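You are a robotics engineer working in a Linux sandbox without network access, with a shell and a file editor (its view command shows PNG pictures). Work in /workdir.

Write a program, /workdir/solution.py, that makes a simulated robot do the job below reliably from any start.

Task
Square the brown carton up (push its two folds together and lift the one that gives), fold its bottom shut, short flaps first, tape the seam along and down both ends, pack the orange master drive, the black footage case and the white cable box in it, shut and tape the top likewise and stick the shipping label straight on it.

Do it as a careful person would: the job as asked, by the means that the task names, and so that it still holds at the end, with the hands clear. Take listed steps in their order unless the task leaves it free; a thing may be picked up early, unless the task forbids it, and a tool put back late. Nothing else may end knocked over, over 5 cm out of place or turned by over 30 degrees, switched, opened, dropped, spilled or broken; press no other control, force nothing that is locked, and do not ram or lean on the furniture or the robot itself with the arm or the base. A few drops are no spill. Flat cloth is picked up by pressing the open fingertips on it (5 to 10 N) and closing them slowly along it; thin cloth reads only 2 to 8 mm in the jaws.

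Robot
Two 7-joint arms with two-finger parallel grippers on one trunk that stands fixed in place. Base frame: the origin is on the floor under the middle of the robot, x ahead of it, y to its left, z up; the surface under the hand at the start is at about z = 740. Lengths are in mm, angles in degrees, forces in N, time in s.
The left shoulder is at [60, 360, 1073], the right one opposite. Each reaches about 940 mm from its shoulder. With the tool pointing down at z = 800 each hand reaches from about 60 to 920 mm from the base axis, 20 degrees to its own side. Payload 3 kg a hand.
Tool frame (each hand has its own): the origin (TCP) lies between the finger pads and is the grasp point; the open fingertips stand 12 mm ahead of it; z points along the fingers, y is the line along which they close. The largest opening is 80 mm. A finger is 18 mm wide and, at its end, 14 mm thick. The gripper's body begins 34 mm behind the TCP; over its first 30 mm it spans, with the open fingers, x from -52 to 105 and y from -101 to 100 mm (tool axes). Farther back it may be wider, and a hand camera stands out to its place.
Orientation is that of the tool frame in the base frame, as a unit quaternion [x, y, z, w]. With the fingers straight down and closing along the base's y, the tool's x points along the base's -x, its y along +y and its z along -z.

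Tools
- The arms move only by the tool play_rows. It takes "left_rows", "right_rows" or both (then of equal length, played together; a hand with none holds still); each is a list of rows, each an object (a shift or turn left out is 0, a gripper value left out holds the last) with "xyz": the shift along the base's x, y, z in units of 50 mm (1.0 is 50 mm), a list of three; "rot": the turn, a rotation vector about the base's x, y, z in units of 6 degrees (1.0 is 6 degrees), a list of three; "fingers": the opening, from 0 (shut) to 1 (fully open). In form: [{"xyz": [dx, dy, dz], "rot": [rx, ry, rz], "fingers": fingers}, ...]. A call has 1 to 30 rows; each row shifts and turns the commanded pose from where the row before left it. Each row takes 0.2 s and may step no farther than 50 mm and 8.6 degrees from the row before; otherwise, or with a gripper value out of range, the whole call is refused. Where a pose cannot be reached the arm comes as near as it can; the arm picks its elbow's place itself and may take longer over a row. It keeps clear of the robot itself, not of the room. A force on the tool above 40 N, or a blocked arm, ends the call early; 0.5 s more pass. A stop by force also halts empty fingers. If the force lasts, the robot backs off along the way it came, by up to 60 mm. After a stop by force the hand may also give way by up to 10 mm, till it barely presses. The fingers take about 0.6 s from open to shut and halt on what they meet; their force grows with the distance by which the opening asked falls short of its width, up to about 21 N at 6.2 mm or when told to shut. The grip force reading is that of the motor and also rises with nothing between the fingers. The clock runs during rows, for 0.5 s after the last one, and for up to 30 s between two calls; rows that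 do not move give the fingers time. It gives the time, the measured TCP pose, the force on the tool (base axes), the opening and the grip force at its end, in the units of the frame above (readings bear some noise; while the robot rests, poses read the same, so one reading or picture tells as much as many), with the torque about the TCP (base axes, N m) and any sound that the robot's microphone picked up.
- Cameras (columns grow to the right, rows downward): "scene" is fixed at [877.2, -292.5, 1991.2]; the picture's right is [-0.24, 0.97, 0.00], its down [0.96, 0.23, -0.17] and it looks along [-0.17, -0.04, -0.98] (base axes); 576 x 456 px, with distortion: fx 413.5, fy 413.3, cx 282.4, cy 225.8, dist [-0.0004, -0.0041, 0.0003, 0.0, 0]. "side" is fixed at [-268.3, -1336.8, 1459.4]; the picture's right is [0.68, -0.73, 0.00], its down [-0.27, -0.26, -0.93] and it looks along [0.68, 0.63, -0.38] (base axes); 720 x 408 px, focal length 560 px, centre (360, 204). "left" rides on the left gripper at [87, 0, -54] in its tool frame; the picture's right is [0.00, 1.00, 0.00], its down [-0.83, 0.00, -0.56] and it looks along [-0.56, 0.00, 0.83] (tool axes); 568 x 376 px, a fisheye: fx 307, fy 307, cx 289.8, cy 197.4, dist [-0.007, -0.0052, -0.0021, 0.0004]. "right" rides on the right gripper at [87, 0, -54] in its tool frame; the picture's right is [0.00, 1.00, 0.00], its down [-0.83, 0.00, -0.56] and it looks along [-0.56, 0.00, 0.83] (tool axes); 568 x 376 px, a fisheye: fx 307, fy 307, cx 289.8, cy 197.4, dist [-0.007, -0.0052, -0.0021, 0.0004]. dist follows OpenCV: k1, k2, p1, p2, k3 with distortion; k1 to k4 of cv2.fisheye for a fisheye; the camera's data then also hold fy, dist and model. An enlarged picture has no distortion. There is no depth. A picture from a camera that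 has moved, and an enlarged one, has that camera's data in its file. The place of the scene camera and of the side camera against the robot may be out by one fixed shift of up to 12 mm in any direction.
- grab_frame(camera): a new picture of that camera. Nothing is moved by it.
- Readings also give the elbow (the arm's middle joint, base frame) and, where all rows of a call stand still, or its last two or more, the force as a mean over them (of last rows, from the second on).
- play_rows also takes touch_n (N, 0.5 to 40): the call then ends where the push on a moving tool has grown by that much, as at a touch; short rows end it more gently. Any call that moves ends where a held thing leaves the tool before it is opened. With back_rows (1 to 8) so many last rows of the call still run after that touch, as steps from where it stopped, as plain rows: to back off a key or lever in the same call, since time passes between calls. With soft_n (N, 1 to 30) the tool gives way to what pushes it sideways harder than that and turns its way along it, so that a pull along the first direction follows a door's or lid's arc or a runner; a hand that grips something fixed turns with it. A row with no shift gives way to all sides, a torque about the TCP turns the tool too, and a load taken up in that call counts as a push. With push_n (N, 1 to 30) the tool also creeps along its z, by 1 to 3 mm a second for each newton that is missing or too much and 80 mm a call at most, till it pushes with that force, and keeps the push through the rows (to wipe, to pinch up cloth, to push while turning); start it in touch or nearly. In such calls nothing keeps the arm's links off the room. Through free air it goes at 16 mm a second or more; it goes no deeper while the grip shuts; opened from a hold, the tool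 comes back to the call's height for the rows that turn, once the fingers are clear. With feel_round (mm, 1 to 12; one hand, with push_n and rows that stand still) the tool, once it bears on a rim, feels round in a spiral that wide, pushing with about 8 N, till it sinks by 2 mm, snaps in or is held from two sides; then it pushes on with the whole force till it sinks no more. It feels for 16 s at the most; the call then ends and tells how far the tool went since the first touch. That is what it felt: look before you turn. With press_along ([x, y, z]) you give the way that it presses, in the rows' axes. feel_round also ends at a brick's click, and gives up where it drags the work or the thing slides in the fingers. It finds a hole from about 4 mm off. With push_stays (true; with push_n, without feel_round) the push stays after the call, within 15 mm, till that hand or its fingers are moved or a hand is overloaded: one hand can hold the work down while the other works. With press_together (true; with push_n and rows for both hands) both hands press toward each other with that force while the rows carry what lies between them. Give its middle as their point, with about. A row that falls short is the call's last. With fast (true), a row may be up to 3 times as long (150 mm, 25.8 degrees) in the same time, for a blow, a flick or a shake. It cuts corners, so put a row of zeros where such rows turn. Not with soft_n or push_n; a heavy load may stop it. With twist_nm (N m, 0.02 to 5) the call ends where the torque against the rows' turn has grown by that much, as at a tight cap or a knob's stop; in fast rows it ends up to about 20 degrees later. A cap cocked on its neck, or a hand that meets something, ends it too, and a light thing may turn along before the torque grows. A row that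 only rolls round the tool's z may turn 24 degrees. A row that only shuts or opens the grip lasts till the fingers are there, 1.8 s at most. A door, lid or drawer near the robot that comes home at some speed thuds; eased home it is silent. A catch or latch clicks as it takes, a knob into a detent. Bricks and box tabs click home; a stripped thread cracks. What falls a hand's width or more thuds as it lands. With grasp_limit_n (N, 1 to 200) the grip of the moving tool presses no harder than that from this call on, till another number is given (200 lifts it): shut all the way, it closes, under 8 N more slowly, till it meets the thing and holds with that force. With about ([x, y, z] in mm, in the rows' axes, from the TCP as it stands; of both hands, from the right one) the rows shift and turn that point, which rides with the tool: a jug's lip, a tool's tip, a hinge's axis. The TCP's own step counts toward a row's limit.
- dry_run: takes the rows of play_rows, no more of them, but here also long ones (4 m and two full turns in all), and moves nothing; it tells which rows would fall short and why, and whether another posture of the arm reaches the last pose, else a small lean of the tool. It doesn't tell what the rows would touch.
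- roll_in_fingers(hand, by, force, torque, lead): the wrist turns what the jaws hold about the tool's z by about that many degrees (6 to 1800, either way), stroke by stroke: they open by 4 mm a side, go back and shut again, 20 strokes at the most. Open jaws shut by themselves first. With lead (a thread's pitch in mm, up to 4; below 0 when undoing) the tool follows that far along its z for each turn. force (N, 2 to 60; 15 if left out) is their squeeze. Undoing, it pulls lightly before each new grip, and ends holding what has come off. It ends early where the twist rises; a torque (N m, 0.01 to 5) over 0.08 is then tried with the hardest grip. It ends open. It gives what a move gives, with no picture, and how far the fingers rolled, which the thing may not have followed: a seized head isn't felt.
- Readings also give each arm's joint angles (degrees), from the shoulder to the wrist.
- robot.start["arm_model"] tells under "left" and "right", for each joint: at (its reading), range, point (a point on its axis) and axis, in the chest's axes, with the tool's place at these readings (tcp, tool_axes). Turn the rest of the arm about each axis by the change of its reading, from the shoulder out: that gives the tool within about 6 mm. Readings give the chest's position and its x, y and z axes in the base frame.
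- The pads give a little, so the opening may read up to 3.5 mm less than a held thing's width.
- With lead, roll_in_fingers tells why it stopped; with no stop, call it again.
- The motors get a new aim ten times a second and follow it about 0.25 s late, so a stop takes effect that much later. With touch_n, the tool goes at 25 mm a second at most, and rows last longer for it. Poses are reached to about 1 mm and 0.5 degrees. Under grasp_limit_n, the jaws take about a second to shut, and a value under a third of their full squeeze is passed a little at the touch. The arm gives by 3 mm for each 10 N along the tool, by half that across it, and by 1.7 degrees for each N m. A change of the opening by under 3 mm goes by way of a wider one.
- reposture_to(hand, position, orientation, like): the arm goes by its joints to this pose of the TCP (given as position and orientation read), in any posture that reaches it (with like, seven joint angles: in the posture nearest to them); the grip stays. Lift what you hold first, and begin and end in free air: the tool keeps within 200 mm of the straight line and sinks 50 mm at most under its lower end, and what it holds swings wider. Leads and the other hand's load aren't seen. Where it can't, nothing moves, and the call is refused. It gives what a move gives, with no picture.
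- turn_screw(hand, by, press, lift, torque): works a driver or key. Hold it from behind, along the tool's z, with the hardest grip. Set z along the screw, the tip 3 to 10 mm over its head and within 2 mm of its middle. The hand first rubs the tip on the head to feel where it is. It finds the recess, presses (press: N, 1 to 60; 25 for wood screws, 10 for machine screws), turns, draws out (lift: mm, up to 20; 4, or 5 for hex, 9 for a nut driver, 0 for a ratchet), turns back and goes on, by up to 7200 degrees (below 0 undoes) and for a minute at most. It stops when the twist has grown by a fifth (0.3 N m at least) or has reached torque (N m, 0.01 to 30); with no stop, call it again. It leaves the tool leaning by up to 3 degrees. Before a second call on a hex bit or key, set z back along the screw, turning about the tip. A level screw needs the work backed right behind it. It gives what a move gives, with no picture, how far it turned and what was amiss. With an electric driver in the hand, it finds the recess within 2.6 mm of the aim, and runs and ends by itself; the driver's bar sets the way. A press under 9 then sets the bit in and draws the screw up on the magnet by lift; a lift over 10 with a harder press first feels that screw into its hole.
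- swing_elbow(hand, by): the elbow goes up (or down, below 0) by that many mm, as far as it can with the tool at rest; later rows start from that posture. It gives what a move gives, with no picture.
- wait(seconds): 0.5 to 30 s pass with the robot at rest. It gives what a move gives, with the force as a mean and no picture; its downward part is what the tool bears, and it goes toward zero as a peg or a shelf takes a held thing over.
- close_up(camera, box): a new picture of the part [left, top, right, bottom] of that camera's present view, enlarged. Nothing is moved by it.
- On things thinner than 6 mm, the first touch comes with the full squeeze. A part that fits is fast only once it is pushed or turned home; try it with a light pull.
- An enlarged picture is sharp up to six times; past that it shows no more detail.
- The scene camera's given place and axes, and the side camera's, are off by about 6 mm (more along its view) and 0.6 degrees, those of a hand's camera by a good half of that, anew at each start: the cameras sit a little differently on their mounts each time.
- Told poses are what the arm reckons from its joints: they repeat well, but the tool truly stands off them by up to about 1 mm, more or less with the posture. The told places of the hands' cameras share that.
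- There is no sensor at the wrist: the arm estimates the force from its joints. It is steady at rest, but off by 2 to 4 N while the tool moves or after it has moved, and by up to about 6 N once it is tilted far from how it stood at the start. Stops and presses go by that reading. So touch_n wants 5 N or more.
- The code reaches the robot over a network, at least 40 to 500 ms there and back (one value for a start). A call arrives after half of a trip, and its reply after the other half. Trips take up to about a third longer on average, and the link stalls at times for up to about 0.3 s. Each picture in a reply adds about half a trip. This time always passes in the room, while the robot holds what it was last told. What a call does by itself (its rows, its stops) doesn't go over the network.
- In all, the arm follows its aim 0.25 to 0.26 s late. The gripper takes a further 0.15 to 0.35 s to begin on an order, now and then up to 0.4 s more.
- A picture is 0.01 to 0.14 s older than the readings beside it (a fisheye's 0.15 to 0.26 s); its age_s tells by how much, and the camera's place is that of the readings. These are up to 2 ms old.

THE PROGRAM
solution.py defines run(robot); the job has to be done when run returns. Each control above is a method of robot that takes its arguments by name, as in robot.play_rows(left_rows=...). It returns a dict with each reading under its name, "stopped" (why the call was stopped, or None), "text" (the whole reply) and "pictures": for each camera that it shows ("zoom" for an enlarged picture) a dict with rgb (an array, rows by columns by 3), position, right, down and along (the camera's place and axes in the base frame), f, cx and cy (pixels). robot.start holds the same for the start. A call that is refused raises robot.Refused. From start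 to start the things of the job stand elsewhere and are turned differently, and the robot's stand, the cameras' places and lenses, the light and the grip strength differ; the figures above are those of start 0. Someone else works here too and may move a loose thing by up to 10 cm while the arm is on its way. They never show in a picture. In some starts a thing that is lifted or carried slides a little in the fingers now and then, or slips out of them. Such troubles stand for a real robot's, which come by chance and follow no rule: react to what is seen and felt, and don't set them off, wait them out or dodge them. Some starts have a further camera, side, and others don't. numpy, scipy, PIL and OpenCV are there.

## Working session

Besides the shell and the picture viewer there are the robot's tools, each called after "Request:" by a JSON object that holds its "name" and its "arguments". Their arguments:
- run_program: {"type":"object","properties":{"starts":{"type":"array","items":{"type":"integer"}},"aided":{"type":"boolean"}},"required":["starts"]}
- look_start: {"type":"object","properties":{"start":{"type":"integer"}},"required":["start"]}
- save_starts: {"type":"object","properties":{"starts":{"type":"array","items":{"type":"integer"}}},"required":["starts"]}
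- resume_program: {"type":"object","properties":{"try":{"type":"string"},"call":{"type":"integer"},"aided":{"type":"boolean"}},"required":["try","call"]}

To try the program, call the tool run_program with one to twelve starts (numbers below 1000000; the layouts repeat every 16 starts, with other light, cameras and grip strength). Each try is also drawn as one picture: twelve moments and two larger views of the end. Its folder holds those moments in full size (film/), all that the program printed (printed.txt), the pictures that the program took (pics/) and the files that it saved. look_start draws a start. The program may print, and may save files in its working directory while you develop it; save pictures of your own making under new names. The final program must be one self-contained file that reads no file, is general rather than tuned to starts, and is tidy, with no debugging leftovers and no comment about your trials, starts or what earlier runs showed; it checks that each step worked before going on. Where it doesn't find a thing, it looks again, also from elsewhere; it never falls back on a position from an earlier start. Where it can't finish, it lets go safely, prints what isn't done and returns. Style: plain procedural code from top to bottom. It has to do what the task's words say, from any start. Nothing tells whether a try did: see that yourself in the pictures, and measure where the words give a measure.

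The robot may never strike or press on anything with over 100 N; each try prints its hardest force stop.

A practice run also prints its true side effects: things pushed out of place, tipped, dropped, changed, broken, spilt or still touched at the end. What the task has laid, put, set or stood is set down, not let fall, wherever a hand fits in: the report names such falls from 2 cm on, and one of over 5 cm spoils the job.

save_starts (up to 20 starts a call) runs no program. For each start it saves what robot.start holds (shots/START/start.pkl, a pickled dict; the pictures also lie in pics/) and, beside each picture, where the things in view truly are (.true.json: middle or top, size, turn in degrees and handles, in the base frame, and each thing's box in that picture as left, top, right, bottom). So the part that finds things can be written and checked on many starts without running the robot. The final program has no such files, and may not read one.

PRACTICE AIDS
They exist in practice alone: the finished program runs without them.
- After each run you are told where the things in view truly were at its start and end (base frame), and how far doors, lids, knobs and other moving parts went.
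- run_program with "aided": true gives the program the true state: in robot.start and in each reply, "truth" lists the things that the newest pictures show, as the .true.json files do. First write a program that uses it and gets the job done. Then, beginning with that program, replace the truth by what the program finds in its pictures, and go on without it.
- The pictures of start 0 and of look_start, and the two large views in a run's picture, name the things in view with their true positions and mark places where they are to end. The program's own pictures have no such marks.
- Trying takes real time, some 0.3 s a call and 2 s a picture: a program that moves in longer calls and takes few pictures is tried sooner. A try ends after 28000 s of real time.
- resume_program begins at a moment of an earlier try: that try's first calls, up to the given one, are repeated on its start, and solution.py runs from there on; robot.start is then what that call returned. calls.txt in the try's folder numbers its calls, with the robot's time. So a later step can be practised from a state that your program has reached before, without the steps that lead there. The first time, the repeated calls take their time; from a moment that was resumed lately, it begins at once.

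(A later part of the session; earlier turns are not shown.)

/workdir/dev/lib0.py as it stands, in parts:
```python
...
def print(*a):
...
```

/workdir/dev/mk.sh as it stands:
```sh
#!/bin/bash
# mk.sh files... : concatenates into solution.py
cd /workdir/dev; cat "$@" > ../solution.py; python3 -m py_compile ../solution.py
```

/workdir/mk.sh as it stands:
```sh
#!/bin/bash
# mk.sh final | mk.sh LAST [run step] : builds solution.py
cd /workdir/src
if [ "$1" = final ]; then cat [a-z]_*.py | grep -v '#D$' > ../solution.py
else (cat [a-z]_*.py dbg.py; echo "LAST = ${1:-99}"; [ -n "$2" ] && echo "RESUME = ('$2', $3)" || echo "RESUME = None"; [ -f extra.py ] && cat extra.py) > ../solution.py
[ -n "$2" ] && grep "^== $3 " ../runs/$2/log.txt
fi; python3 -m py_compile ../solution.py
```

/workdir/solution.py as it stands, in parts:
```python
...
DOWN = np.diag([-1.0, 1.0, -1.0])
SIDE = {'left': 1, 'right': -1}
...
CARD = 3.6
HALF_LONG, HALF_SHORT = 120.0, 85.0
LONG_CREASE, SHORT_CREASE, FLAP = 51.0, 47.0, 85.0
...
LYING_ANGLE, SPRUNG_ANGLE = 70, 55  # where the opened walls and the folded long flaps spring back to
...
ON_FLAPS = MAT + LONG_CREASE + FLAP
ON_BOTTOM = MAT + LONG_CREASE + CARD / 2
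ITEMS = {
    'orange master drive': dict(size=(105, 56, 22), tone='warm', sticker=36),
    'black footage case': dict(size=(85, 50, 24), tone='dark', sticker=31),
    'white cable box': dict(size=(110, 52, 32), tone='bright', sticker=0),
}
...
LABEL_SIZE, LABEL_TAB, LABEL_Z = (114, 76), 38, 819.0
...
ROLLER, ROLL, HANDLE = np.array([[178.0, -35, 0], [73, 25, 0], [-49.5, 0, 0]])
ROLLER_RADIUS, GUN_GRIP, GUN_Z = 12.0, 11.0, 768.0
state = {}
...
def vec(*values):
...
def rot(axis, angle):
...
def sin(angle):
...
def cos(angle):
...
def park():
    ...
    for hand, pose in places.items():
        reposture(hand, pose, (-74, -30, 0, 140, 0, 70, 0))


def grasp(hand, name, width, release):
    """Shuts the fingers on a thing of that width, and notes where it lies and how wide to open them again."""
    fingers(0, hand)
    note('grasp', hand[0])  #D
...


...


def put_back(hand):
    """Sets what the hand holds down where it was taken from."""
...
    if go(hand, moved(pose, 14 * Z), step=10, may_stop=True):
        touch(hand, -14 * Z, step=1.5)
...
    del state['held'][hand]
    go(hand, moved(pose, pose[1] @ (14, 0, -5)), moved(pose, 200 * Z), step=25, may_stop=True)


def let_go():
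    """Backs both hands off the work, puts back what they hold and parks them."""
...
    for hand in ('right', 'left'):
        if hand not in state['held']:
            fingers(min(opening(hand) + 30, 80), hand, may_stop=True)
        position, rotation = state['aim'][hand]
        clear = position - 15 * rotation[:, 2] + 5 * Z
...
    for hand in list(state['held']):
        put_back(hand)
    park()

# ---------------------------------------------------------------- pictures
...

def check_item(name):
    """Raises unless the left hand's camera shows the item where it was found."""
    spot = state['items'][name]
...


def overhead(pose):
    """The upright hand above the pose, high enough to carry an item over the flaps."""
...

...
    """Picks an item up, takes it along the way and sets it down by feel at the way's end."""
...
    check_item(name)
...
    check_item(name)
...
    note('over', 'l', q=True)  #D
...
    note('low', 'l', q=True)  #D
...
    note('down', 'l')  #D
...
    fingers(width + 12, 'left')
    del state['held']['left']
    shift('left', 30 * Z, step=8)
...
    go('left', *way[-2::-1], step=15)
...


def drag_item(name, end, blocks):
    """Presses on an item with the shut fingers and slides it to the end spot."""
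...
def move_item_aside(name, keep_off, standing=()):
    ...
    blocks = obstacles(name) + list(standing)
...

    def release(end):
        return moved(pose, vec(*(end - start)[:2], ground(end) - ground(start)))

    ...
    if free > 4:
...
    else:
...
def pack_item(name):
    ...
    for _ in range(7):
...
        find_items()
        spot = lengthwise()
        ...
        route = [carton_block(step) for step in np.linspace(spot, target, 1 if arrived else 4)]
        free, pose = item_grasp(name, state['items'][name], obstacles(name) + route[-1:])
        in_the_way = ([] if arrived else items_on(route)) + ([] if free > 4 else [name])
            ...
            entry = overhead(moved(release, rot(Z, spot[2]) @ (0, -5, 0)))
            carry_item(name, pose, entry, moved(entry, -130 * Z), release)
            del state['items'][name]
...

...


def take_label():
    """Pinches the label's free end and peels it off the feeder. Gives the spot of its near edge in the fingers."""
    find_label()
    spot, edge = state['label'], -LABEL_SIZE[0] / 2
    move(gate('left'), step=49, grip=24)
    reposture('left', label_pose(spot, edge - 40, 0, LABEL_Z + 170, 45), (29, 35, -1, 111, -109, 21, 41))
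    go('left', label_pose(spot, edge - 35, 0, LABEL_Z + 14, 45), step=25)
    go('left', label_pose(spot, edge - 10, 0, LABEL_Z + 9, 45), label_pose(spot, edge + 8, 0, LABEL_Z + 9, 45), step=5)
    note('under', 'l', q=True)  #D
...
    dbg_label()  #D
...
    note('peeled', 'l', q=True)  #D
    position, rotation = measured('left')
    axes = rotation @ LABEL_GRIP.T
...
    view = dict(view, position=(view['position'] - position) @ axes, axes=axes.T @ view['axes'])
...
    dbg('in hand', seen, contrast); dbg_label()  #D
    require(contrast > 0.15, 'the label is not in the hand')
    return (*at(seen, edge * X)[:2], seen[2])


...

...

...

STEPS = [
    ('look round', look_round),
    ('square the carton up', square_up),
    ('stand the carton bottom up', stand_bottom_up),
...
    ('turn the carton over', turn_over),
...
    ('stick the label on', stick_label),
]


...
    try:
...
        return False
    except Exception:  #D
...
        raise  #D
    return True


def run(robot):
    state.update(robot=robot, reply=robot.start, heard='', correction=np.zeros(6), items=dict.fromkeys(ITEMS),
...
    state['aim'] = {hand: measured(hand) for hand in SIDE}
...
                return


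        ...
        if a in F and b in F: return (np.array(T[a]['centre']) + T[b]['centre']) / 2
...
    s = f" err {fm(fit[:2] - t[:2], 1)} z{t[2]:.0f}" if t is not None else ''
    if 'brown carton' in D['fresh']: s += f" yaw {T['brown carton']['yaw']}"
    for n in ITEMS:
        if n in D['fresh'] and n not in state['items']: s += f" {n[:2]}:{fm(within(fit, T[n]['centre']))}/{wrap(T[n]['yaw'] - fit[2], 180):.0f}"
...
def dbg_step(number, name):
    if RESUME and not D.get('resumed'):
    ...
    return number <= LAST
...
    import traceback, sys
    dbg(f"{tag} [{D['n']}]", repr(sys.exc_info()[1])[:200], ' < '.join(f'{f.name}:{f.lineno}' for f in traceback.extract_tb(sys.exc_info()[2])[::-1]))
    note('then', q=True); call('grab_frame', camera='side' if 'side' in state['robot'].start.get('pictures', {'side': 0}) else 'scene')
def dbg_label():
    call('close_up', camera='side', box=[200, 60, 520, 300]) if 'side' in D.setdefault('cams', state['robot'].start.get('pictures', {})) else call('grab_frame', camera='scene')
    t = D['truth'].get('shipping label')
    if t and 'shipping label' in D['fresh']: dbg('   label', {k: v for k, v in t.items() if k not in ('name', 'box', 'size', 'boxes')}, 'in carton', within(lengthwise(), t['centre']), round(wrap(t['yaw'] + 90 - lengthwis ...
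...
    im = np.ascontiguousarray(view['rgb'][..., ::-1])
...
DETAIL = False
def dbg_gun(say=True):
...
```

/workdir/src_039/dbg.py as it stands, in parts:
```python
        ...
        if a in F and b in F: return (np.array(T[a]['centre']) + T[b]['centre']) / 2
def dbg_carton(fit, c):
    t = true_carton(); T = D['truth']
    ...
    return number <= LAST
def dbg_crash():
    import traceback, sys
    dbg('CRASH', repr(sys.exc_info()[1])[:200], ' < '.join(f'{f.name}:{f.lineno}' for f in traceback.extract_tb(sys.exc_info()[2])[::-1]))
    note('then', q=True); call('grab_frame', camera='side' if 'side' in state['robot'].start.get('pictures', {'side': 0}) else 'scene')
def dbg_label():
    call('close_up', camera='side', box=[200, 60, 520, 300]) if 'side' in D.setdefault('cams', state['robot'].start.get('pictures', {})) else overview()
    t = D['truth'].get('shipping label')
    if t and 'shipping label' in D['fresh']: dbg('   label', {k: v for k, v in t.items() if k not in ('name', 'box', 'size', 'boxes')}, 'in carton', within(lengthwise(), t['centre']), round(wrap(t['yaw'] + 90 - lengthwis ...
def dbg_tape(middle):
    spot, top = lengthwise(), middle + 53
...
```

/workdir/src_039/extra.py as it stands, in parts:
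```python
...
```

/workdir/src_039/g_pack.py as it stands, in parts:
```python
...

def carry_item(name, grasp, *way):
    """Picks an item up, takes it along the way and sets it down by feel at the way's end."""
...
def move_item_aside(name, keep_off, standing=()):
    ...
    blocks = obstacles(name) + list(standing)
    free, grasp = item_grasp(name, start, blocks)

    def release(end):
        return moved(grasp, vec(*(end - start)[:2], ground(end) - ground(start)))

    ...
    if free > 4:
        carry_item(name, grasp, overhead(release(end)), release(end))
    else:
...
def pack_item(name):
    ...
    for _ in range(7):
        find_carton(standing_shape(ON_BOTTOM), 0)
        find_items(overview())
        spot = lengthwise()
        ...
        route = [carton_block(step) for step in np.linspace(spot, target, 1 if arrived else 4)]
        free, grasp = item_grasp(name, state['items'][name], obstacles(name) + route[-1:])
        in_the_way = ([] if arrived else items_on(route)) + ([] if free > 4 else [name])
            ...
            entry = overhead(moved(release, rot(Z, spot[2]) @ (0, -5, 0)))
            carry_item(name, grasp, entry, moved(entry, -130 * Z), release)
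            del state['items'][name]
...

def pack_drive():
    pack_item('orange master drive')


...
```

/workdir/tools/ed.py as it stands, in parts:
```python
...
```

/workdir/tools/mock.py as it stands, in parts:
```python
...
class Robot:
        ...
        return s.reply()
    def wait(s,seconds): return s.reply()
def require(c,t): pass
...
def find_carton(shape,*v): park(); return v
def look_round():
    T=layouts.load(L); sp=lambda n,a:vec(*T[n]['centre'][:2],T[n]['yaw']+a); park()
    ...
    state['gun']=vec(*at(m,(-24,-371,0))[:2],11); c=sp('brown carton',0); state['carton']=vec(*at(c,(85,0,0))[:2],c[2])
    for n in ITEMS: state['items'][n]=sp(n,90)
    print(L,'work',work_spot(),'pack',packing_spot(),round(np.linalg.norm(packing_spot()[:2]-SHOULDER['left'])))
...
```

```bash
cd /workdir && cat > src/f_tape.py <<'EOF'


# ---------------------------------------------------------------- taping

def take_gun():
    """Grasps the handle with one finger up against the roll, which keeps the gun from turning in the jaws."""
    def on_handle(x, height=0):
        return pose_at(state['gun'], (x, 0, GUN_Z + height), DOWN)

    move(gate('right'), {'right': on_handle(-3, 200)}, {'right': on_handle(-3, 50)}, grip=46)
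    check_unmoved('tape gun')
    go('right', on_handle(-3), step=12)
    fingers(28, 'right')
    go('right', on_handle(GUN_GRIP + 3), step=2)
    grasp('right', 'tape gun', 23, 46)
    dbg_gun()  #D
    position, rotation = on_handle(GUN_GRIP, 120)
    go('right', (position, rotation), (vec(540, position[1], GUN_Z + 330), rotation), step=30)


def run_tape(spot, top):
    """Holds the long flaps shut with the left hand, and rolls tape up the far end, along the seam and down the near end."""
    end, along, reach = HALF_LONG + CARD, rot(Z, spot[2]) @ X, ROLLER - GUN_GRIP * X
    on_both = pose_at(spot, *by_tips(vec(-68, 0, top + 4.5), rot(Z, -35) @ rot(Y, -30) @ DOWN))
    on_one = pose_at(spot, *by_tips(vec(0, 70, top + 4), rot(X, -26) @ rot(Z, -90) @ DOWN))

    def gun_pose(x, z, lean, y=-5):
        """The pose that has the roller's axle at x along the seam and z above the top, the handle leaning toward the robot."""
        axes = rot(Y, -lean) @ np.column_stack([-Z, X, -Y])
        return pose_at(spot, vec(x, y, top + z) - axes @ reach, axes @ DOWN)

    def roller(*stages, **options):
        if DETAIL: return dbg_roller(stages, options, gun_pose, spot, top, reach)  #D
        go('right', *(gun_pose(*stage) for stage in stages), **options)

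    move(gate('left'), step=49, grip=76)
    reposture('left', moved(on_both, 150 * Z), (45, 30, 10, 85, -35, 45, 55))
    go('left', moved(on_both, 70 * Z))
    check_unmoved('carton')
    go('left', moved(on_both, -8.5 * Z), step=6)
    note('held', 'l', q=True)  #D
    take_gun()

    roller((-20, 70, 0, -180), (60, 50, 0), (end + 10, 35, 0), (end + 32, 10, -4), (end + 24, -54, -4), step=25, turn=6)
    state['heard'] = ''
    for depth in (7, 14, 22, 32):
        roller((end - depth, -54, -4), (end - depth, -44, -4), step=3)
        if 'rip' in state['heard']:
            break
    note(f'pressed {depth}', q=True)  #D
    require('rip' in state['heard'], 'the tape did not take on the far end')
    roller((end - depth, -14, -4), (end + 8, -6, -2), step=4)
    roller((end + 13, 6, 12), (end + 12, 9, 30), (end, 16, 35), (end - 14, 7, 35), step=4, turn=4)
    roller((70, 7, 30), (15, 10, 12), step=6)
    note('mid')  #D
    reach[0] += measured('right')[0][2] - gun_pose(15, ROLLER_RADIUS, 12)[0][2]

    go('left', moved(on_both, 40 * Z), moved(on_both, rot(Z, spot[2]) @ (-20, 90, 50)), moved(on_one, 25 * Z), step=25)
    go('left', moved(on_one, -8 * Z), step=3)
    note(f'side reach {reach[0]:.1f}', q=True)  #D
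    roller((-40, 8, 30), (10 - end, 7, 45), step=6, turn=3)
    roller((-end - 6, 13, 55), (-end - 16, 5, 66), (-end - 20, -5, 88), (-end - 22, -10, 100), step=10, turn=4)
    note('near', q=True)  #D
    inward = dict(push_n=float(np.clip(7 - force('right') @ along, 3, 14)), press_along=along.tolist())
    for stroke, step in ((2, 0.25), (41, 4)):
        n = len(state['heard'])  #D
        shift('right', -stroke * Z, step=step, **inward)
        note(f"down {inward['push_n']:.0f} " + state['heard'][n:], 'r'); dbg_gun()  #D
    state['aim']['right'] = measured('right')
    wall = (measured('right')[0] - gun_pose(0, -53, 100)[0]) @ along

    roller((wall - 1, -54, 87), (wall - 1, -54, 73), (wall, -54, 60), step=10, turn=4)
    for depth, lean in ((2, 45), (4, 38), (6, 30)):
        if 'snap' not in state['heard']:
            roller((wall + depth, -54, lean), step=10, turn=4)
            note(f'cut {lean} wall {wall + end:.1f}', 'r')  #D
    roller((wall - 35, -50, 40), step=6)
    roller((wall - 40, 40, 28), (-100, 30, 0, -220), step=30, turn=6)
    dbg('rips', state['heard'].count('rip'), 'snaps', state['heard'].count('snap'))  #D
    shift('left', vec(0, 40, 100))
    put_back('right')


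def end_is_taped(spot, top, end):
    """Looks with the right hand's camera whether a strip runs down the middle of the near (-1) or the far (1) end."""
    beside = pose_at(spot, (150 * end, 0, top + 30), rot(Z, -75 * (end + 1)) @ DOWN)
    go('right', moved(beside, 60 * Z), beside, step=49, grip=80, may_stop=True)
    middle = vec(end * (HALF_LONG + CARD), 0, top - 28)
    view = look_closer(look('right'), at(spot, middle), 70)
    shift('right', 60 * Z, may_stop=True)
    patches = at(spot, [[middle + (0, centre + y, z) for y in range(-12, 13, 2) for z in range(-10, 11, 2)] for centre in (-48, 0, 48)])
    steps = [np.diff(np.median(sample(view, kind, patches), axis=1)) for kind in ('warm', 'bright')]
    dbg_tape(view, end, patches, steps)  #D
    return max(abs(first - second) / 2 for first, second in steps) > 0.08


def tape_seam(middle):
    sprung, shut = standing_shape(middle, 90, SPRUNG_ANGLE), standing_shape(middle, 90, 90)
    top = middle + LONG_CREASE + CARD / 2
    find_carton(sprung, shut)
    if not near(state['carton'], taping_spot(middle), 15, 6):
        roll(lengthwise(), taping_spot(middle), HALF_SHORT, (middle, middle + 25, middle), 0, 30 * Z, angle=0)
        leave_sideways()
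        find_carton(sprung, shut)
    find_gun()
    run_tape(lengthwise(), top)
    require(find_carton(shut, sprung), 'the tape does not hold the flaps')
    move(gate('right'), step=49)
    require(all([end_is_taped(lengthwise(), top, end) for end in (-1, 1)]), 'the tape is not down both ends')
EOF
cat > /tmp/ed1.py <<'EOF'
from ed import *
span('g_pack', 'def check_item(name):', 'def overhead(pose):', '''def check_item(name):
    """Raises unless the left hand's camera shows the item where it was found."""
    spot = state['items'][name]
    match = likeness(name, look('left'), spot, item_top(name, spot), 9)
    dbg('   hand sees', D['match'])  #D
    require(match > 0.55, f'the {name} was moved meanwhile')


''')
span('g_pack', 'def carry_item(name, grasp, *way):', 'def drag_item(', '''def carry_item(name, start, *way):
    """Picks an item up, takes it along the way and sets it down by feel at the way's end."""
    spot, width = state['items'][name], ITEMS[name]['size'][1]
    move(gate('left'), {'left': overhead(start)}, {'left': moved(start, 60 * Z)}, grip=width + 18)
    check_item(name)
    go('left', start, step=10)
    grasp('left', name, width, width + 12)
    check_item(name)
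    go('left', overhead(start), way[0], step=30, turn=6)
    note('over', 'l', q=True)  #D
    go('left', *way[1:-1], moved(way[-1], 14 * Z), step=9)
    note('low', 'l', q=True)  #D
    touch('left', -16 * Z, step=1)
    note('down', 'l')  #D
    turn = measured('left')[1] @ start[1].T
    x, y, top = measured('left')[0] + turn @ (at(spot, item_top(name, spot) * Z) - start[0])
    fingers(width + 12, 'left')
    del state['held']['left']
    shift('left', 30 * Z, step=8)
    match = likeness(name, look('left'), (x, y, spot[2] + np.degrees(np.arctan2(turn[1, 0], turn[0, 0]))), top, 20)
    note('released ' + D['match'], 'l')  #D
    go('left', *way[-2::-1], step=15)
    dbg_inside(name, vec(x, y, top))  #D
    require(match > 0.3, f'the {name} does not lie where it was set down')


''')
rep('g_pack', '''    free, grasp = item_grasp(name, start, blocks)

    def release(end):
        return moved(grasp, vec(''', '''    free, pose = item_grasp(name, start, blocks)

    def release(end):
        return moved(pose, vec(''')
rep('g_pack', 'carry_item(name, grasp, overhead(release(end)), release(end))', 'carry_item(name, pose, overhead(release(end)), release(end))')
rep('g_pack', '''        find_carton(standing_shape(ON_BOTTOM), 0)
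        find_items(overview())''', '''        find_carton(standing_shape(ON_BOTTOM))
        find_items()''')
rep('g_pack', 'free, grasp = item_grasp(name, state', 'free, pose = item_grasp(name, state')
rep('g_pack', 'carry_item(name, grasp, entry,', 'carry_item(name, pose, entry,')
span('g_pack', '\n\ndef pack_drive():', None, '')

span('h_label', 'def take_label():', None, '''def held_label_shape(droop):
    """The label in the fingers: its tab is held flat, and the rest hangs from it by the angle."""
    length, width = LABEL_SIZE
    crease, rest = (LABEL_TAB - length / 2) * X, length - LABEL_TAB
    return [crease + (block(rest, width, 0) + rest / 2 * X) @ rot(Y, droop).T, crease + block(LABEL_TAB, width, 0) - LABEL_TAB / 2 * X]


def take_label():
    """Pinches the label's free end and peels it off the feeder. Gives the spot of its near edge in the fingers."""
    find_label()
    spot, edge = state['label'], -LABEL_SIZE[0] / 2
    move(gate('left'), step=49, grip=24)
    reposture('left', label_pose(spot, edge - 40, 0, LABEL_Z + 170, 45), (29, 35, -1, 111, -109, 21, 41))
    go('left', label_pose(spot, edge - 35, 0, LABEL_Z + 14, 45), step=25)
    go('left', label_pose(spot, edge - 10, 0, LABEL_Z + 9, 45), label_pose(spot, edge + 8, 0, LABEL_Z + 9, 45), step=5)
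    note('under', 'l', q=True)  #D
    go('left', label_pose(spot, edge + LABEL_TAB * (1 - cos(45)), 0, LABEL_Z + LABEL_TAB * sin(45), 45), step=3, grip=14)
    grasp('left', 'label', 1, 24)
    dbg_label()  #D
    carry_label(label_pose(spot, edge - 40, 0, LABEL_Z + 75, 45), label_pose(spot, edge - 120, 0, LABEL_Z + 130, 20), step=8)
    note('peeled', 'l', q=True)  #D
    position, rotation = measured('left')
    axes = rotation @ LABEL_GRIP.T
    view = look_closer(look(), position + 53 * axes[:, 0], 110)
    view = dict(view, position=(view['position'] - position) @ axes, axes=axes.T @ view['axes'])
    guesses = [(53 * cos(yaw), 53 * sin(yaw), yaw, droop) for yaw in range(-20, 21, 4) for droop in (10, 20, 30)]
    seen, contrast = fit_outline(view, 'bright', held_label_shape, guesses, (4, 1.5))
    dbg('in hand', seen, contrast); dbg_label()  #D
    require(contrast > 0.15, 'the label is not in the hand')
    return (*at(seen, edge * X)[:2], seen[2])


def lay_label(spot, top):
    """Lays the label on the spot, far end first, and pins that end with the right hand while the left one lets go."""
    in_hand, far, rest = take_label(), LABEL_SIZE[0] / 2, LABEL_SIZE[0] - LABEL_TAB

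    def held(slope, pitch, back=0, up=0):
        """The label's far end on the carton, its tab pitched and the rest sloping by these angles."""
        return label_pose(spot, far - rest * cos(slope) - LABEL_TAB * cos(pitch) - back, 0,
                          top + rest * sin(slope) + LABEL_TAB * sin(pitch) + up, pitch, in_hand)

    carry_label(held(45, 30, up=50), step=20)
    check_unmoved('carton')
    carry_label(held(45, 30, up=8), step=20)
    carry_label(held(45, 30), held(30, 37), held(15, 44), held(0, 50), step=3, turn=2)
    note('laid', 'l', q=True); dbg_label()  #D
    pin = pose_at(spot, *by_tips(vec(far - 14, -15, top + 7), rot(Y, 10) @ rot(X, 45) @ rot(Z, -90) @ DOWN))
    move(gate('right'), {'right': moved(pin, vec(0, -80, 80))}, {'right': moved(pin, 15 * Z)}, grip=0)
    go('right', moved(pin, -3 * Z), step=3)
    note('tacked'); dbg_label()  #D
    carry_label(held(0, 50), grip=9)
    del state['held']['left']
    carry_label(held(0, 50, 20, 20), step=2)
    note('released'); dbg_label()  #D
    go('left', held(0, 50, 45, 125))
    shift('right', 70 * Z)
    move(gate('left'), step=49, may_stop=True)


def press_label(spot, top):
    """Presses the label down with the right hand's fingertips, from end to end."""
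    def dab(x, height):
        return pose_at(spot, *by_tips(vec(x, 0, top + height), DOWN))

    places = np.linspace(1, -1, 7) * (LABEL_SIZE[0] / 2 - 12)
    go('right', dab(places[0], 50), dab(places[0], 12), grip=30)
    go('right', *(dab(x, height) for x in places for height in (8, -3.5, -3.5, -3.5, 8)), step=4)
    shift('right', 150 * Z)


def stick_label():
    """Sticks the label lengthwise on one top flap, beside the seam."""
    def place():
        spot = lengthwise()
        return vec(*at(spot, 43 * Y)[:2], spot[2])

    shut, top = standing_shape(ON_BOTTOM, 90, 90), ON_BOTTOM + LONG_CREASE + CARD / 2
    find_carton(shut)
    lay_label(place(), top)
    press_label(place(), top)
    find_carton(shut)
    view = look_closer(look(), at(place(), top * Z), 100)
    match, turn = max((likeness('label', view, place() + (0, 0, turn), top, 30), turn) for turn in range(-20, 21))
    dbg('label match', round(match, 2), turn); dbg_label()  #D
    require(match > 0.5 and abs(turn) < 6, 'the label is not straight on the carton')
''')

span('z_run', 'STEPS = [', None, '''STEPS = [
    ('look round', look_round),
    ('square the carton up', square_up),
    ('stand the carton bottom up', stand_bottom_up),
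    ('fold the bottom shut', fold_shut, ON_FLAPS),
    ('tape the bottom', tape_seam, ON_FLAPS),
    ('turn the carton over', turn_over),
    *((f'pack the {name}', pack_item, name) for name in ITEMS),
    ('fold the top shut', fold_shut, ON_BOTTOM),
    ('tape the top', tape_seam, ON_BOTTOM),
    ('stick the label on', stick_label),
]


def succeeds(name, step, *arguments):
    try:
        step(*arguments)
    except (Unfinished, state['robot'].Refused) as trouble:
        print(f'Could not {name}: {trouble}')
        dbg_crash('RETRY')  #D
        return False
    except Exception:  #D
        dbg_crash('CRASH')  #D
        raise  #D
    return True


def run(robot):
    state.update(robot=robot, reply=robot.start, heard='', correction=np.zeros(6), items=dict.fromkeys(ITEMS),
                 views={}, seen={}, prints={}, held={})
    state['aim'] = {hand: measured(hand) for hand in SIDE}
    for number, step in enumerate(STEPS):
        if not dbg_step(number, step[0]): continue  #D
        failures = 0
        while not succeeds(*step):
            failures += 1
            if not succeeds('let go', let_go) or failures == 4:
                print('Not done: ' + '; '.join(name for name, *_ in STEPS[number:]))
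                return
''')

rep('b_motion', '''(-74, -30, 0, 140, 0, 70, 0))



def grasp''', '''(-74, -30, 0, 140, 0, 70, 0))


def grasp''')
span('b_motion', 'def grasp(', None, '''def grasp(hand, name, width, release):
    """Shuts the fingers on a thing of that width, and notes where it lies and how wide to open them again."""
    fingers(0, hand)
    note('grasp', hand[0])  #D
    state['held'][hand] = dict(pose=state['aim'][hand], posture=state['reply'][hand + '_joint angles'], width=width, release=release)
    require(holds(hand), f'the {name} is not in the hand')


def holds(hand):
    return hand in state['held'] and -6 < opening(hand) - state['held'][hand]['width'] < 8


def put_back(hand):
    """Sets what the hand holds down where it was taken from."""
    held = state['held'][hand]
    pose = held['pose']
    reposture(hand, moved(pose, 280 * Z), held['posture'])
    go(hand, moved(pose, 60 * Z), step=30)
    if go(hand, moved(pose, 14 * Z), step=10, may_stop=True):
        touch(hand, -14 * Z, step=1.5)
    fingers(held['release'], hand, may_stop=True)
    del state['held'][hand]
    go(hand, moved(pose, pose[1] @ (14, 0, -5)), moved(pose, 200 * Z), step=25, may_stop=True)


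def let_go():
    """Backs both hands off the work, puts back what they hold and parks them."""
    state['held'] = {hand: state['held'][hand] for hand in SIDE if holds(hand)}
    for hand in ('right', 'left'):
        if hand not in state['held']:
            fingers(min(opening(hand) + 30, 80), hand, may_stop=True)
        position, rotation = state['aim'][hand]
        clear = position - 15 * rotation[:, 2] + 5 * Z
        rise = max((1180 if hand in state['held'] else 1060) - clear[2], 30)
        go(hand, (clear, rotation), (clear + rise * Z, rotation), step=15, may_stop=True)
    for hand in list(state['held']):
        put_back(hand)
    park()
''')

span('dbg', 'def dbg_carton(fit, c):', 'def dbg_step', '''def dbg_carton(view, shape, fit, cs):
    t = true_carton(); T = D['truth']; dbg_fit(view, shape, fit, max(cs))
    s = f" err {fm(fit[:2] - t[:2], 1)} z{t[2]:.0f}" if t is not None else ''
    if 'brown carton' in D['fresh']: s += f" yaw {T['brown carton']['yaw']}"
    for n in ITEMS:
        if n in D['fresh'] and n not in state['items']: s += f" {n[:2]}:{fm(within(fit, T[n]['centre']))}/{wrap(T[n]['yaw'] - fit[2], 180):.0f}"
    dbg(f"[{D['n']}] carton {fm(fit, 1)} c{fm(cs, 2)}" + s, tstr())
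def dbg_bared(n):
    if n > 3: dbg(f"   [{D['n']}] bared", n)
def dbg_item(name, spot, c):
    t = D['truth'].get(name) if name in D['fresh'] else None
    dbg(f"   {name[:5]} {fm(spot)} c{c:.2f}" + (f" err {fm(spot[:2] - t['centre'][:2], 1)},{wrap(spot[2] - t['yaw'] - 90, 180):.0f}" if t else ''))
def dbg_inside(name, place):
    item = ITEMS[name]; (l, w, h), st = item['size'], item['sticker']
    ends = [(s * (l + st) / 4, 0, (l - st) / 2, w) for s in (-1, 1)]
    spot, c = find_patches(look('left'), item['tone'], ends if st else [(0, 0, l, w)], place, 80)
    dbg(f"   inside {fm(spot[:2] - place[:2])} c{c:.2f}")
''')
rep('dbg', '''def dbg_crash():
    import traceback, sys
    dbg('CRASH',''', '''def dbg_crash(tag):
    import traceback, sys
    dbg(f"{tag} [{D['n']}]",''')
rep('dbg', "else overview()", "else call('grab_frame', camera='scene')")
span('dbg', 'def dbg_tape(middle):', 'DETAIL = False', '''def dbg_tape(view, end, patches, steps):
    im = np.ascontiguousarray(view['rgb'][..., ::-1])
    for p in patches: cv2.polylines(im, [cv2.convexHull(project(view, p).astype(np.int32))], True, (255, 255, 0), 1)
    cv2.imwrite(f"tape{D['n']:03d}{'near' if end < 0 else 'far'}.jpg", im)
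    dbg(f"   tape end {end} warm {fm(steps[0], 2)} bright {fm(steps[1], 2)}")
''')
EOF
PYTHONPATH=tools:$PYTHONPATH python3 /tmp/ed1.py && ./mk.sh 99 && python3 -m pyflakes solution.py 2>&1 | head; cat tools/layouts.py | head -30; cat tools/caps.py | head -70
```

```text
python3.13: No module named pyflakes
import json,glob,numpy as np,cv2
def load(s):
    T={}
    for f in glob.glob(f'/workdir/shots/{s}/pics/*.true.json'):
        for t in json.load(open(f))['things']: T[t['name']]=t
    return T
if __name__=='__main__':
  ims=[]
  for s in range(16):
    T=load(s); im=np.full((330,460,3),255,np.uint8)
    def P(p): return (int(200-p[1]*.3),int(370-p[0]*.3))
    def rect(c,sz,yaw,col):
        a=np.radians(yaw); u=np.array([np.cos(a),np.sin(a)]); v=np.array([-u[1],u[0]])
        cv2.polylines(im,[np.array([P(np.array(c[:2])+i*u*sz[0]/2+j*v*sz[1]/2) for i,j in((1,1),(1,-1),(-1,-1),(-1,1))])],True,col,1,cv2.LINE_AA); return u,v
    m=T['green packing mat']; o=f"{s} mat {m['centre'][:2]} {m['yaw']}"
    for n,t in T.items():
        if 'size' in t and 'centre' in t:
            u,v=rect(t['centre'],t['size'],t['yaw'],(0,0,0))
            if n=='brown carton':
                cc=np.array(t['centre'][:2])+85*u; rect(cc,(410,272),t['yaw'],(0,100,200)); o+=f" carton {(cc-m['centre'][:2]).round()} {t['yaw']}"
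            if n=='red tape gun': o+=f" gun {(np.array(t['centre'])-m['centre'])[:2]} {t['yaw']}"
            if n=='label feeder': o+=f" feeder {(np.array(t['centre'])-m['centre'])[:2]} {t['yaw']}"
    cv2.circle(im,P((60,360)),int(805*.3),(255,0,0)); cv2.circle(im,P((60,-360)),int(805*.3),(0,0,255))
    cv2.putText(im,str(s),(5,20),0,.7,(0,0,0)); ims.append(im); print(o)
  cv2.imwrite('/workdir/pics/lay.png',np.vstack([np.hstack(ims[i:i+4]) for i in range(0,16,4)]))
import numpy as np, kin
from kin import rot,X,Y,Z,DOWN,V
DH=[(0,333,0),(0,0,-90),(0,316,90),(82.5,0,90),(-82.5,384,-90),(0,0,90),(88,0,90)]
def frames(h,q):
    qs=[q[0],q[1],q[2],-q[3],q[4],180-q[5],q[6]+45]; p=V(60,360 if h=='left' else -360,740); R=np.eye(3); out=[(p,R)]
    for (a,d,al),t in zip(DH,qs):
        p=p+R[:,0]*a; R=R@rot(X,al); p=p+R[:,2]*d; R=R@rot(Z,t); out.append((p,R))
    out.append((p+R[:,2]*210.4,R@rot(Z,-45))); return out
CAPS={'base':(0,(-70,0,50),(0,0,60),75),'col':(0,(0,0,60),(0,0,280),58),'l1':(1,(0,0,-150),(0,-70,0),57),'sh':(2,(0,0,-76),(0,0,76),60),'l2':(2,(0,0,70),(0,-150,0),56),
 'up':(3,(0,0,-220),(0,0,-70),56),'el':(4,(0,0,-62),(0,0,62),57),'fa':(5,(0,0,-310),(0,0,-210),57),'fb':(5,(0,80,-190),(0,90,-20),34),'w':(6,(0,0,-85),(0,0,8),48),'w7':(7,(0,0,-45),(0,0,80),47)}
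def spheres(h,q,names):
    F=frames(h,q); out=[]
    for n in names:
        i,a,b,r=CAPS[n]
        for c in np.linspace(a,b,7): out.append((*(F[i][0]+F[i][1]@c),r))
    return np.array(out)
HAND=np.array([(s*x,y,z) for s in(-1,1) for y in range(-102,103,17) for x,z in((20,-34),(25,-70),(30,-108))]+[(x,y,z) for y in(-15,15) for x,z in((-52,-40),(-52,-77),(77,-62),(99,-46),(112,-62),(90,-79),(60,-100))])
GUN=np.array([(x,y,z) for x in np.linspace(0,128,7) for y in(-12,12) for z in(-14,18)]+[(-62+54*np.cos(a),25+54*np.sin(a),z) for a in np.arange(0,6.28,.4) for z in(-24,24)])
def pts(pose,P): return np.c_[pose[0]+P@pose[1].T,np.zeros(len(P))]
def gap(a,b): return float((np.linalg.norm(a[:,None,:3]-b[None,:,:3],axis=2)-a[:,None,3]-b[None,:,3]).min())
def slab(a,x0,x1,top=740):
    dx=np.maximum(np.maximum(x0-a[:,0],a[:,0]-x1),0); dz=np.maximum(a[:,2]-top,0)
    inside=np.minimum(np.minimum(a[:,0]-x0,x1-a[:,0]),top-a[:,2])
    return float((np.where(inside>0,-inside,np.hypot(dx,dz))-a[:,3]).min())
def gun_pose(spot,top,x,z,lean,y=0):
    ax=rot(Y,-lean)@np.column_stack([-Z,X,-Y]); T=rot(Z,spot[2])
    return T@(V(x,y,top+z)-ax@V(168,-35,0))+V(spot[0],spot[1],0),T@ax@DOWN
def clear(q,mat):
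    pose=kin.fk('right',q); body=spheres('right',q,['base','col','l1','sh','l2','up']); w=spheres('right',q,['w','w7','fb']); H=pts(pose,HAND); G=pts(pose,GUN); al=np.vstack([H,G,w])
    return np.array([gap(H,body),gap(G,body),gap(w,body),min(slab(al,mat-200,2000),slab(al,mat-185,2000,744)),slab(al,-200,165),kin.margin('right',np.array(q))])
if __name__=='__main__':
    q=[-47,-5,12,160,48,108,-59]; print(frames('right',q)[-1],kin.fk('right',q))
    q2,_=kin.ik('right',*gun_pose((568,-270,10.3),933,-140.6,5,72),q); print(q2,clear(q2,495))
    q2,_=kin.ik('right',*gun_pose((568,-270,10.3),933,-129.6,13,55),q); print(q2,clear(q2,495)); print(clear(q,495))
```

```bash
cd /workdir && cat > /tmp/ed2.py <<'EOF'
from ed import *
rep('b_motion', '''    require(holds(hand), f'the {name} is not in the hand')


def holds(hand):
    return hand in state['held'] and -6 < opening(hand) - state['held'][hand]['width'] < 8
''', '''    require(abs(opening(hand) - width + 1) < 5, f'the {name} is not in the hand')


def carries(hand):
    """Whether the hand has lifted a thing and still has it."""
    held = state['held'].get(hand)
    return held and opening(hand) > held['width'] - 8 and np.linalg.norm(state['aim'][hand][0] - held['pose'][0]) > 5
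''')
rep('b_motion', 'if holds(hand)}', 'if carries(hand)}')
span('tools/mock.py', '    def wait(s,seconds)', 'def look_round():', '''    def grab_frame(s,camera):
        p,R=s.c.get(camera,(vec(880,-290,1940),DOWN))
        return {'pictures':{camera:dict(rgb=NOISE,position=p+R@(87,0,-54),right=R@Y,down=R@(-.83,0,-.56),along=R@(-.56,0,.83),f=307,cx=284,cy=188)}}
    def close_up(s,camera,box): return {'pictures':{'zoom':s.grab_frame(camera)['pictures'][camera]}}
NOISE=np.random.randint(0,255,(376,568,3),np.uint8)
def require(c,t): pass
def nothing(*a,**k): pass
dbg_label=check_unmoved=dbg_inside=dbg_fit=nothing
def find_gun(): park()
find_label=find_items=find_flat_carton=find_gun
def dbg(*a):
    if a[0] in('drag','spot') or 'CRASH' in a[0] or VERBOSE: print('  ',*a)
def dbg_step(n,name): D['step']=n; return n in STEPSET or n==0
_drag=drag_flat_carton
def drag_flat_carton(route): _drag(route); state['carton']=route[-1]; print('   flat drag')
def find_carton(*shapes): park(); state['skew']=0; return True
''')
EOF
PYTHONPATH=tools:$PYTHONPATH python3 /tmp/ed2.py && ./mk.sh 99 && time python3 tools/mock.py "range(16)" 2>&1 | cut -c1-170 | grep -v "^   spot\|^   drag" | head -70
```

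```text
0 work [ 595.  -222.    14.5] pack [ 567. -172.   32.] 735
   CRASH [153] KeyError('orange master drive') likeness:309 < check_item:1088 < carry_item:1102 < pack_item:1210 < succeeds:1344
Traceback (most recent call last):
  File "/workdir/tools/mock.py", line 59, in <module>
    r=Robot(); run(r)
               ~~~^^^
  File "<string>", line 1362, in run
  File "<string>", line 1344, in succeeds
  File "<string>", line 1210, in pack_item
  File "<string>", line 1102, in carry_item
  File "<string>", line 1088, in check_item
  File "<string>", line 309, in likeness
KeyError: 'orange master drive'
real	0m8.252s
user	0m6.889s
sys	0m0.333s
```

```bash
cd /workdir && sed -i "s/    for n in ITEMS: state\['items'\]\[n\]=sp(n,90)/    for n in ITEMS: state['items'][n]=sp(n,90); state['prints'][n]=state['prints']['label']=NOISE[:49,:49,0].astype(np.float32)/" tools/mock.py && (python3 tools/mock.py "range(8)" > /tmp/m1.txt 2>&1 & python3 tools/mock.py "range(8,16)" > /tmp/m2.txt 2>&1; wait); cat /tmp/m1.txt /tmp/m2.txt | cut -c1-170 | grep -v "^   spot\|^   drag" | head -70
```

```text
0 work [ 595.  -222.    14.5] pack [ 567. -172.   32.] 735
1 work [ 565.  -270.    10.1] pack [ 530. -205.   32.] 735
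   flat drag
2 work [ 595.  -270.     9.5] pack [ 530. -205.   32.] 735
3 work [ 595.  -190.    17.6] pack [ 570. -165.   32.] 732
   flat drag
4 work [ 610.  -240.    12.3] pack [ 620. -115.   32.] 734
5 work [ 595.  -240.    12.6] pack [ 545. -190.   32.] 733
6 work [ 595.  -239.    12.7] pack [ 561.8 -172.7   32. ] 732
   flat drag
7 work [ 595.  -295.     6.9] pack [ 500. -225.   32.] 732
sim time 904
8 work [ 595.  -190.    17.6] pack [ 570. -165.   32.] 732
   flat drag
9 work [ 595.  -295.     6.9] pack [ 500. -225.   32.] 732
   flat drag
10 work [ 595.  -177.    18.9] pack [ 578. -157.   32.] 732
   flat drag
11 work [ 595.  -279.     8.6] pack [ 510. -219.   32.] 733
   11 lay_label:1286 left unreachable at 411,-297,1002 q 83,71,-40,27,-3,103,-1
12 work [ 595.  -270.     9.5] pack [ 528.9 -203.2   32. ] 733
13 work [ 565.  -270.    10.1] pack [ 530. -205.   32.] 735
   flat drag
14 work [ 595.  -270.     9.5] pack [ 533.1 -201.9   32. ] 735
15 work [ 595.  -240.    12.6] pack [ 545. -190.   32.] 733
sim time 841
```

```bash
cd /workdir && sed -n 1286p solution.py && cat > /tmp/t1.py <<'EOF'
import sys; sys.path.insert(0,'/workdir/tools')
from pics import *
run='034_start5'; load_state(run)
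print(names(run)[-14:])
EOF
python3 /tmp/t1.py; grep -n "^32[2-5]" runs/034_start5/calls.txt | cut -c1-200
```

```text
    go('left', held(0, 50, 45, 125))
['346_zoom', '349_right', '350_zoom', '355_zoom', '356_scene', '357_zoom', '365_zoom', '368_zoom', '369_zoom', '375_zoom', '378_zoom', '382_zoom', '406_zoom', '407_zoom']
322:322 772.4 s play_rows
323:323 775.5 s play_rows
324:324 775.5 s close_up
325:325 775.6 s close_up
```

```bash
cd /workdir && cat > /tmp/t1.py <<'EOF'
import sys; sys.path.insert(0,'/workdir/tools')
from pics import *
run='034_start5'; load_state(run)
v=pic(run,368); print(v['position'])
position,rotation=label_pose(state['label'],-57-120,0,LABEL_Z+130,30); print(position,state['label'])
axes = rotation @ LABEL_GRIP.T
view = dict(v, position=(v['position'] - position) @ axes, axes=axes.T @ v['axes'])
guesses = [(53 * cos(yaw), 53 * sin(yaw), yaw, droop) for yaw in range(-20, 21, 4) for droop in (10, 20, 30)]
print(fit_outline(view, 'bright', held_label_shape, guesses, (4, 1.5)))
EOF
python3 /tmp/t1.py; cp /tmp/mock/fit000.jpg pics/inhand.jpg
```

```text
[ 767.6 -338.6 1992.6]
[462.1  90.6 947. ] [635.6  90.7   0. ]
(array([53.4, -0.4,  0.1, 14.4]), np.float64(0.47524965181335077))
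```

View /workdir/pics/inhand.jpg

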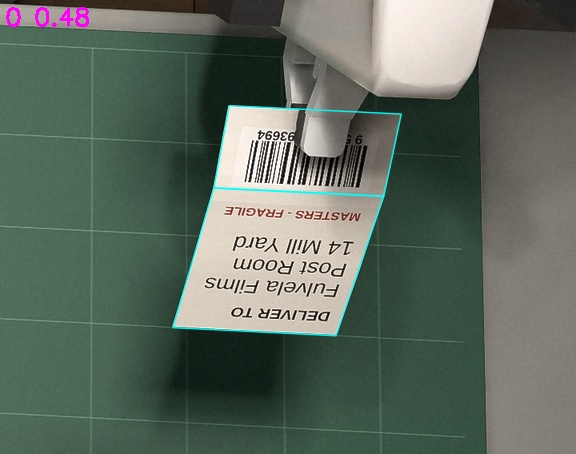

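```bash
cd /workdir && cat > /tmp/ed3.py <<'EOF'
from ed import *
rep('h_label', 'label_pose(spot, edge - 120, 0, LABEL_Z + 130, 20)', 'label_pose(spot, edge - 105, 0, LABEL_Z + 115, 30)')
rep('h_label', "    go('left', held(0, 50, 45, 125))\n", "    shift('left', vec(-20, 70, 100), may_stop=True)\n")
EOF
PYTHONPATH=tools:$PYTHONPATH python3 /tmp/ed3.py && ./mk.sh 99
```

```text
(no output)
```

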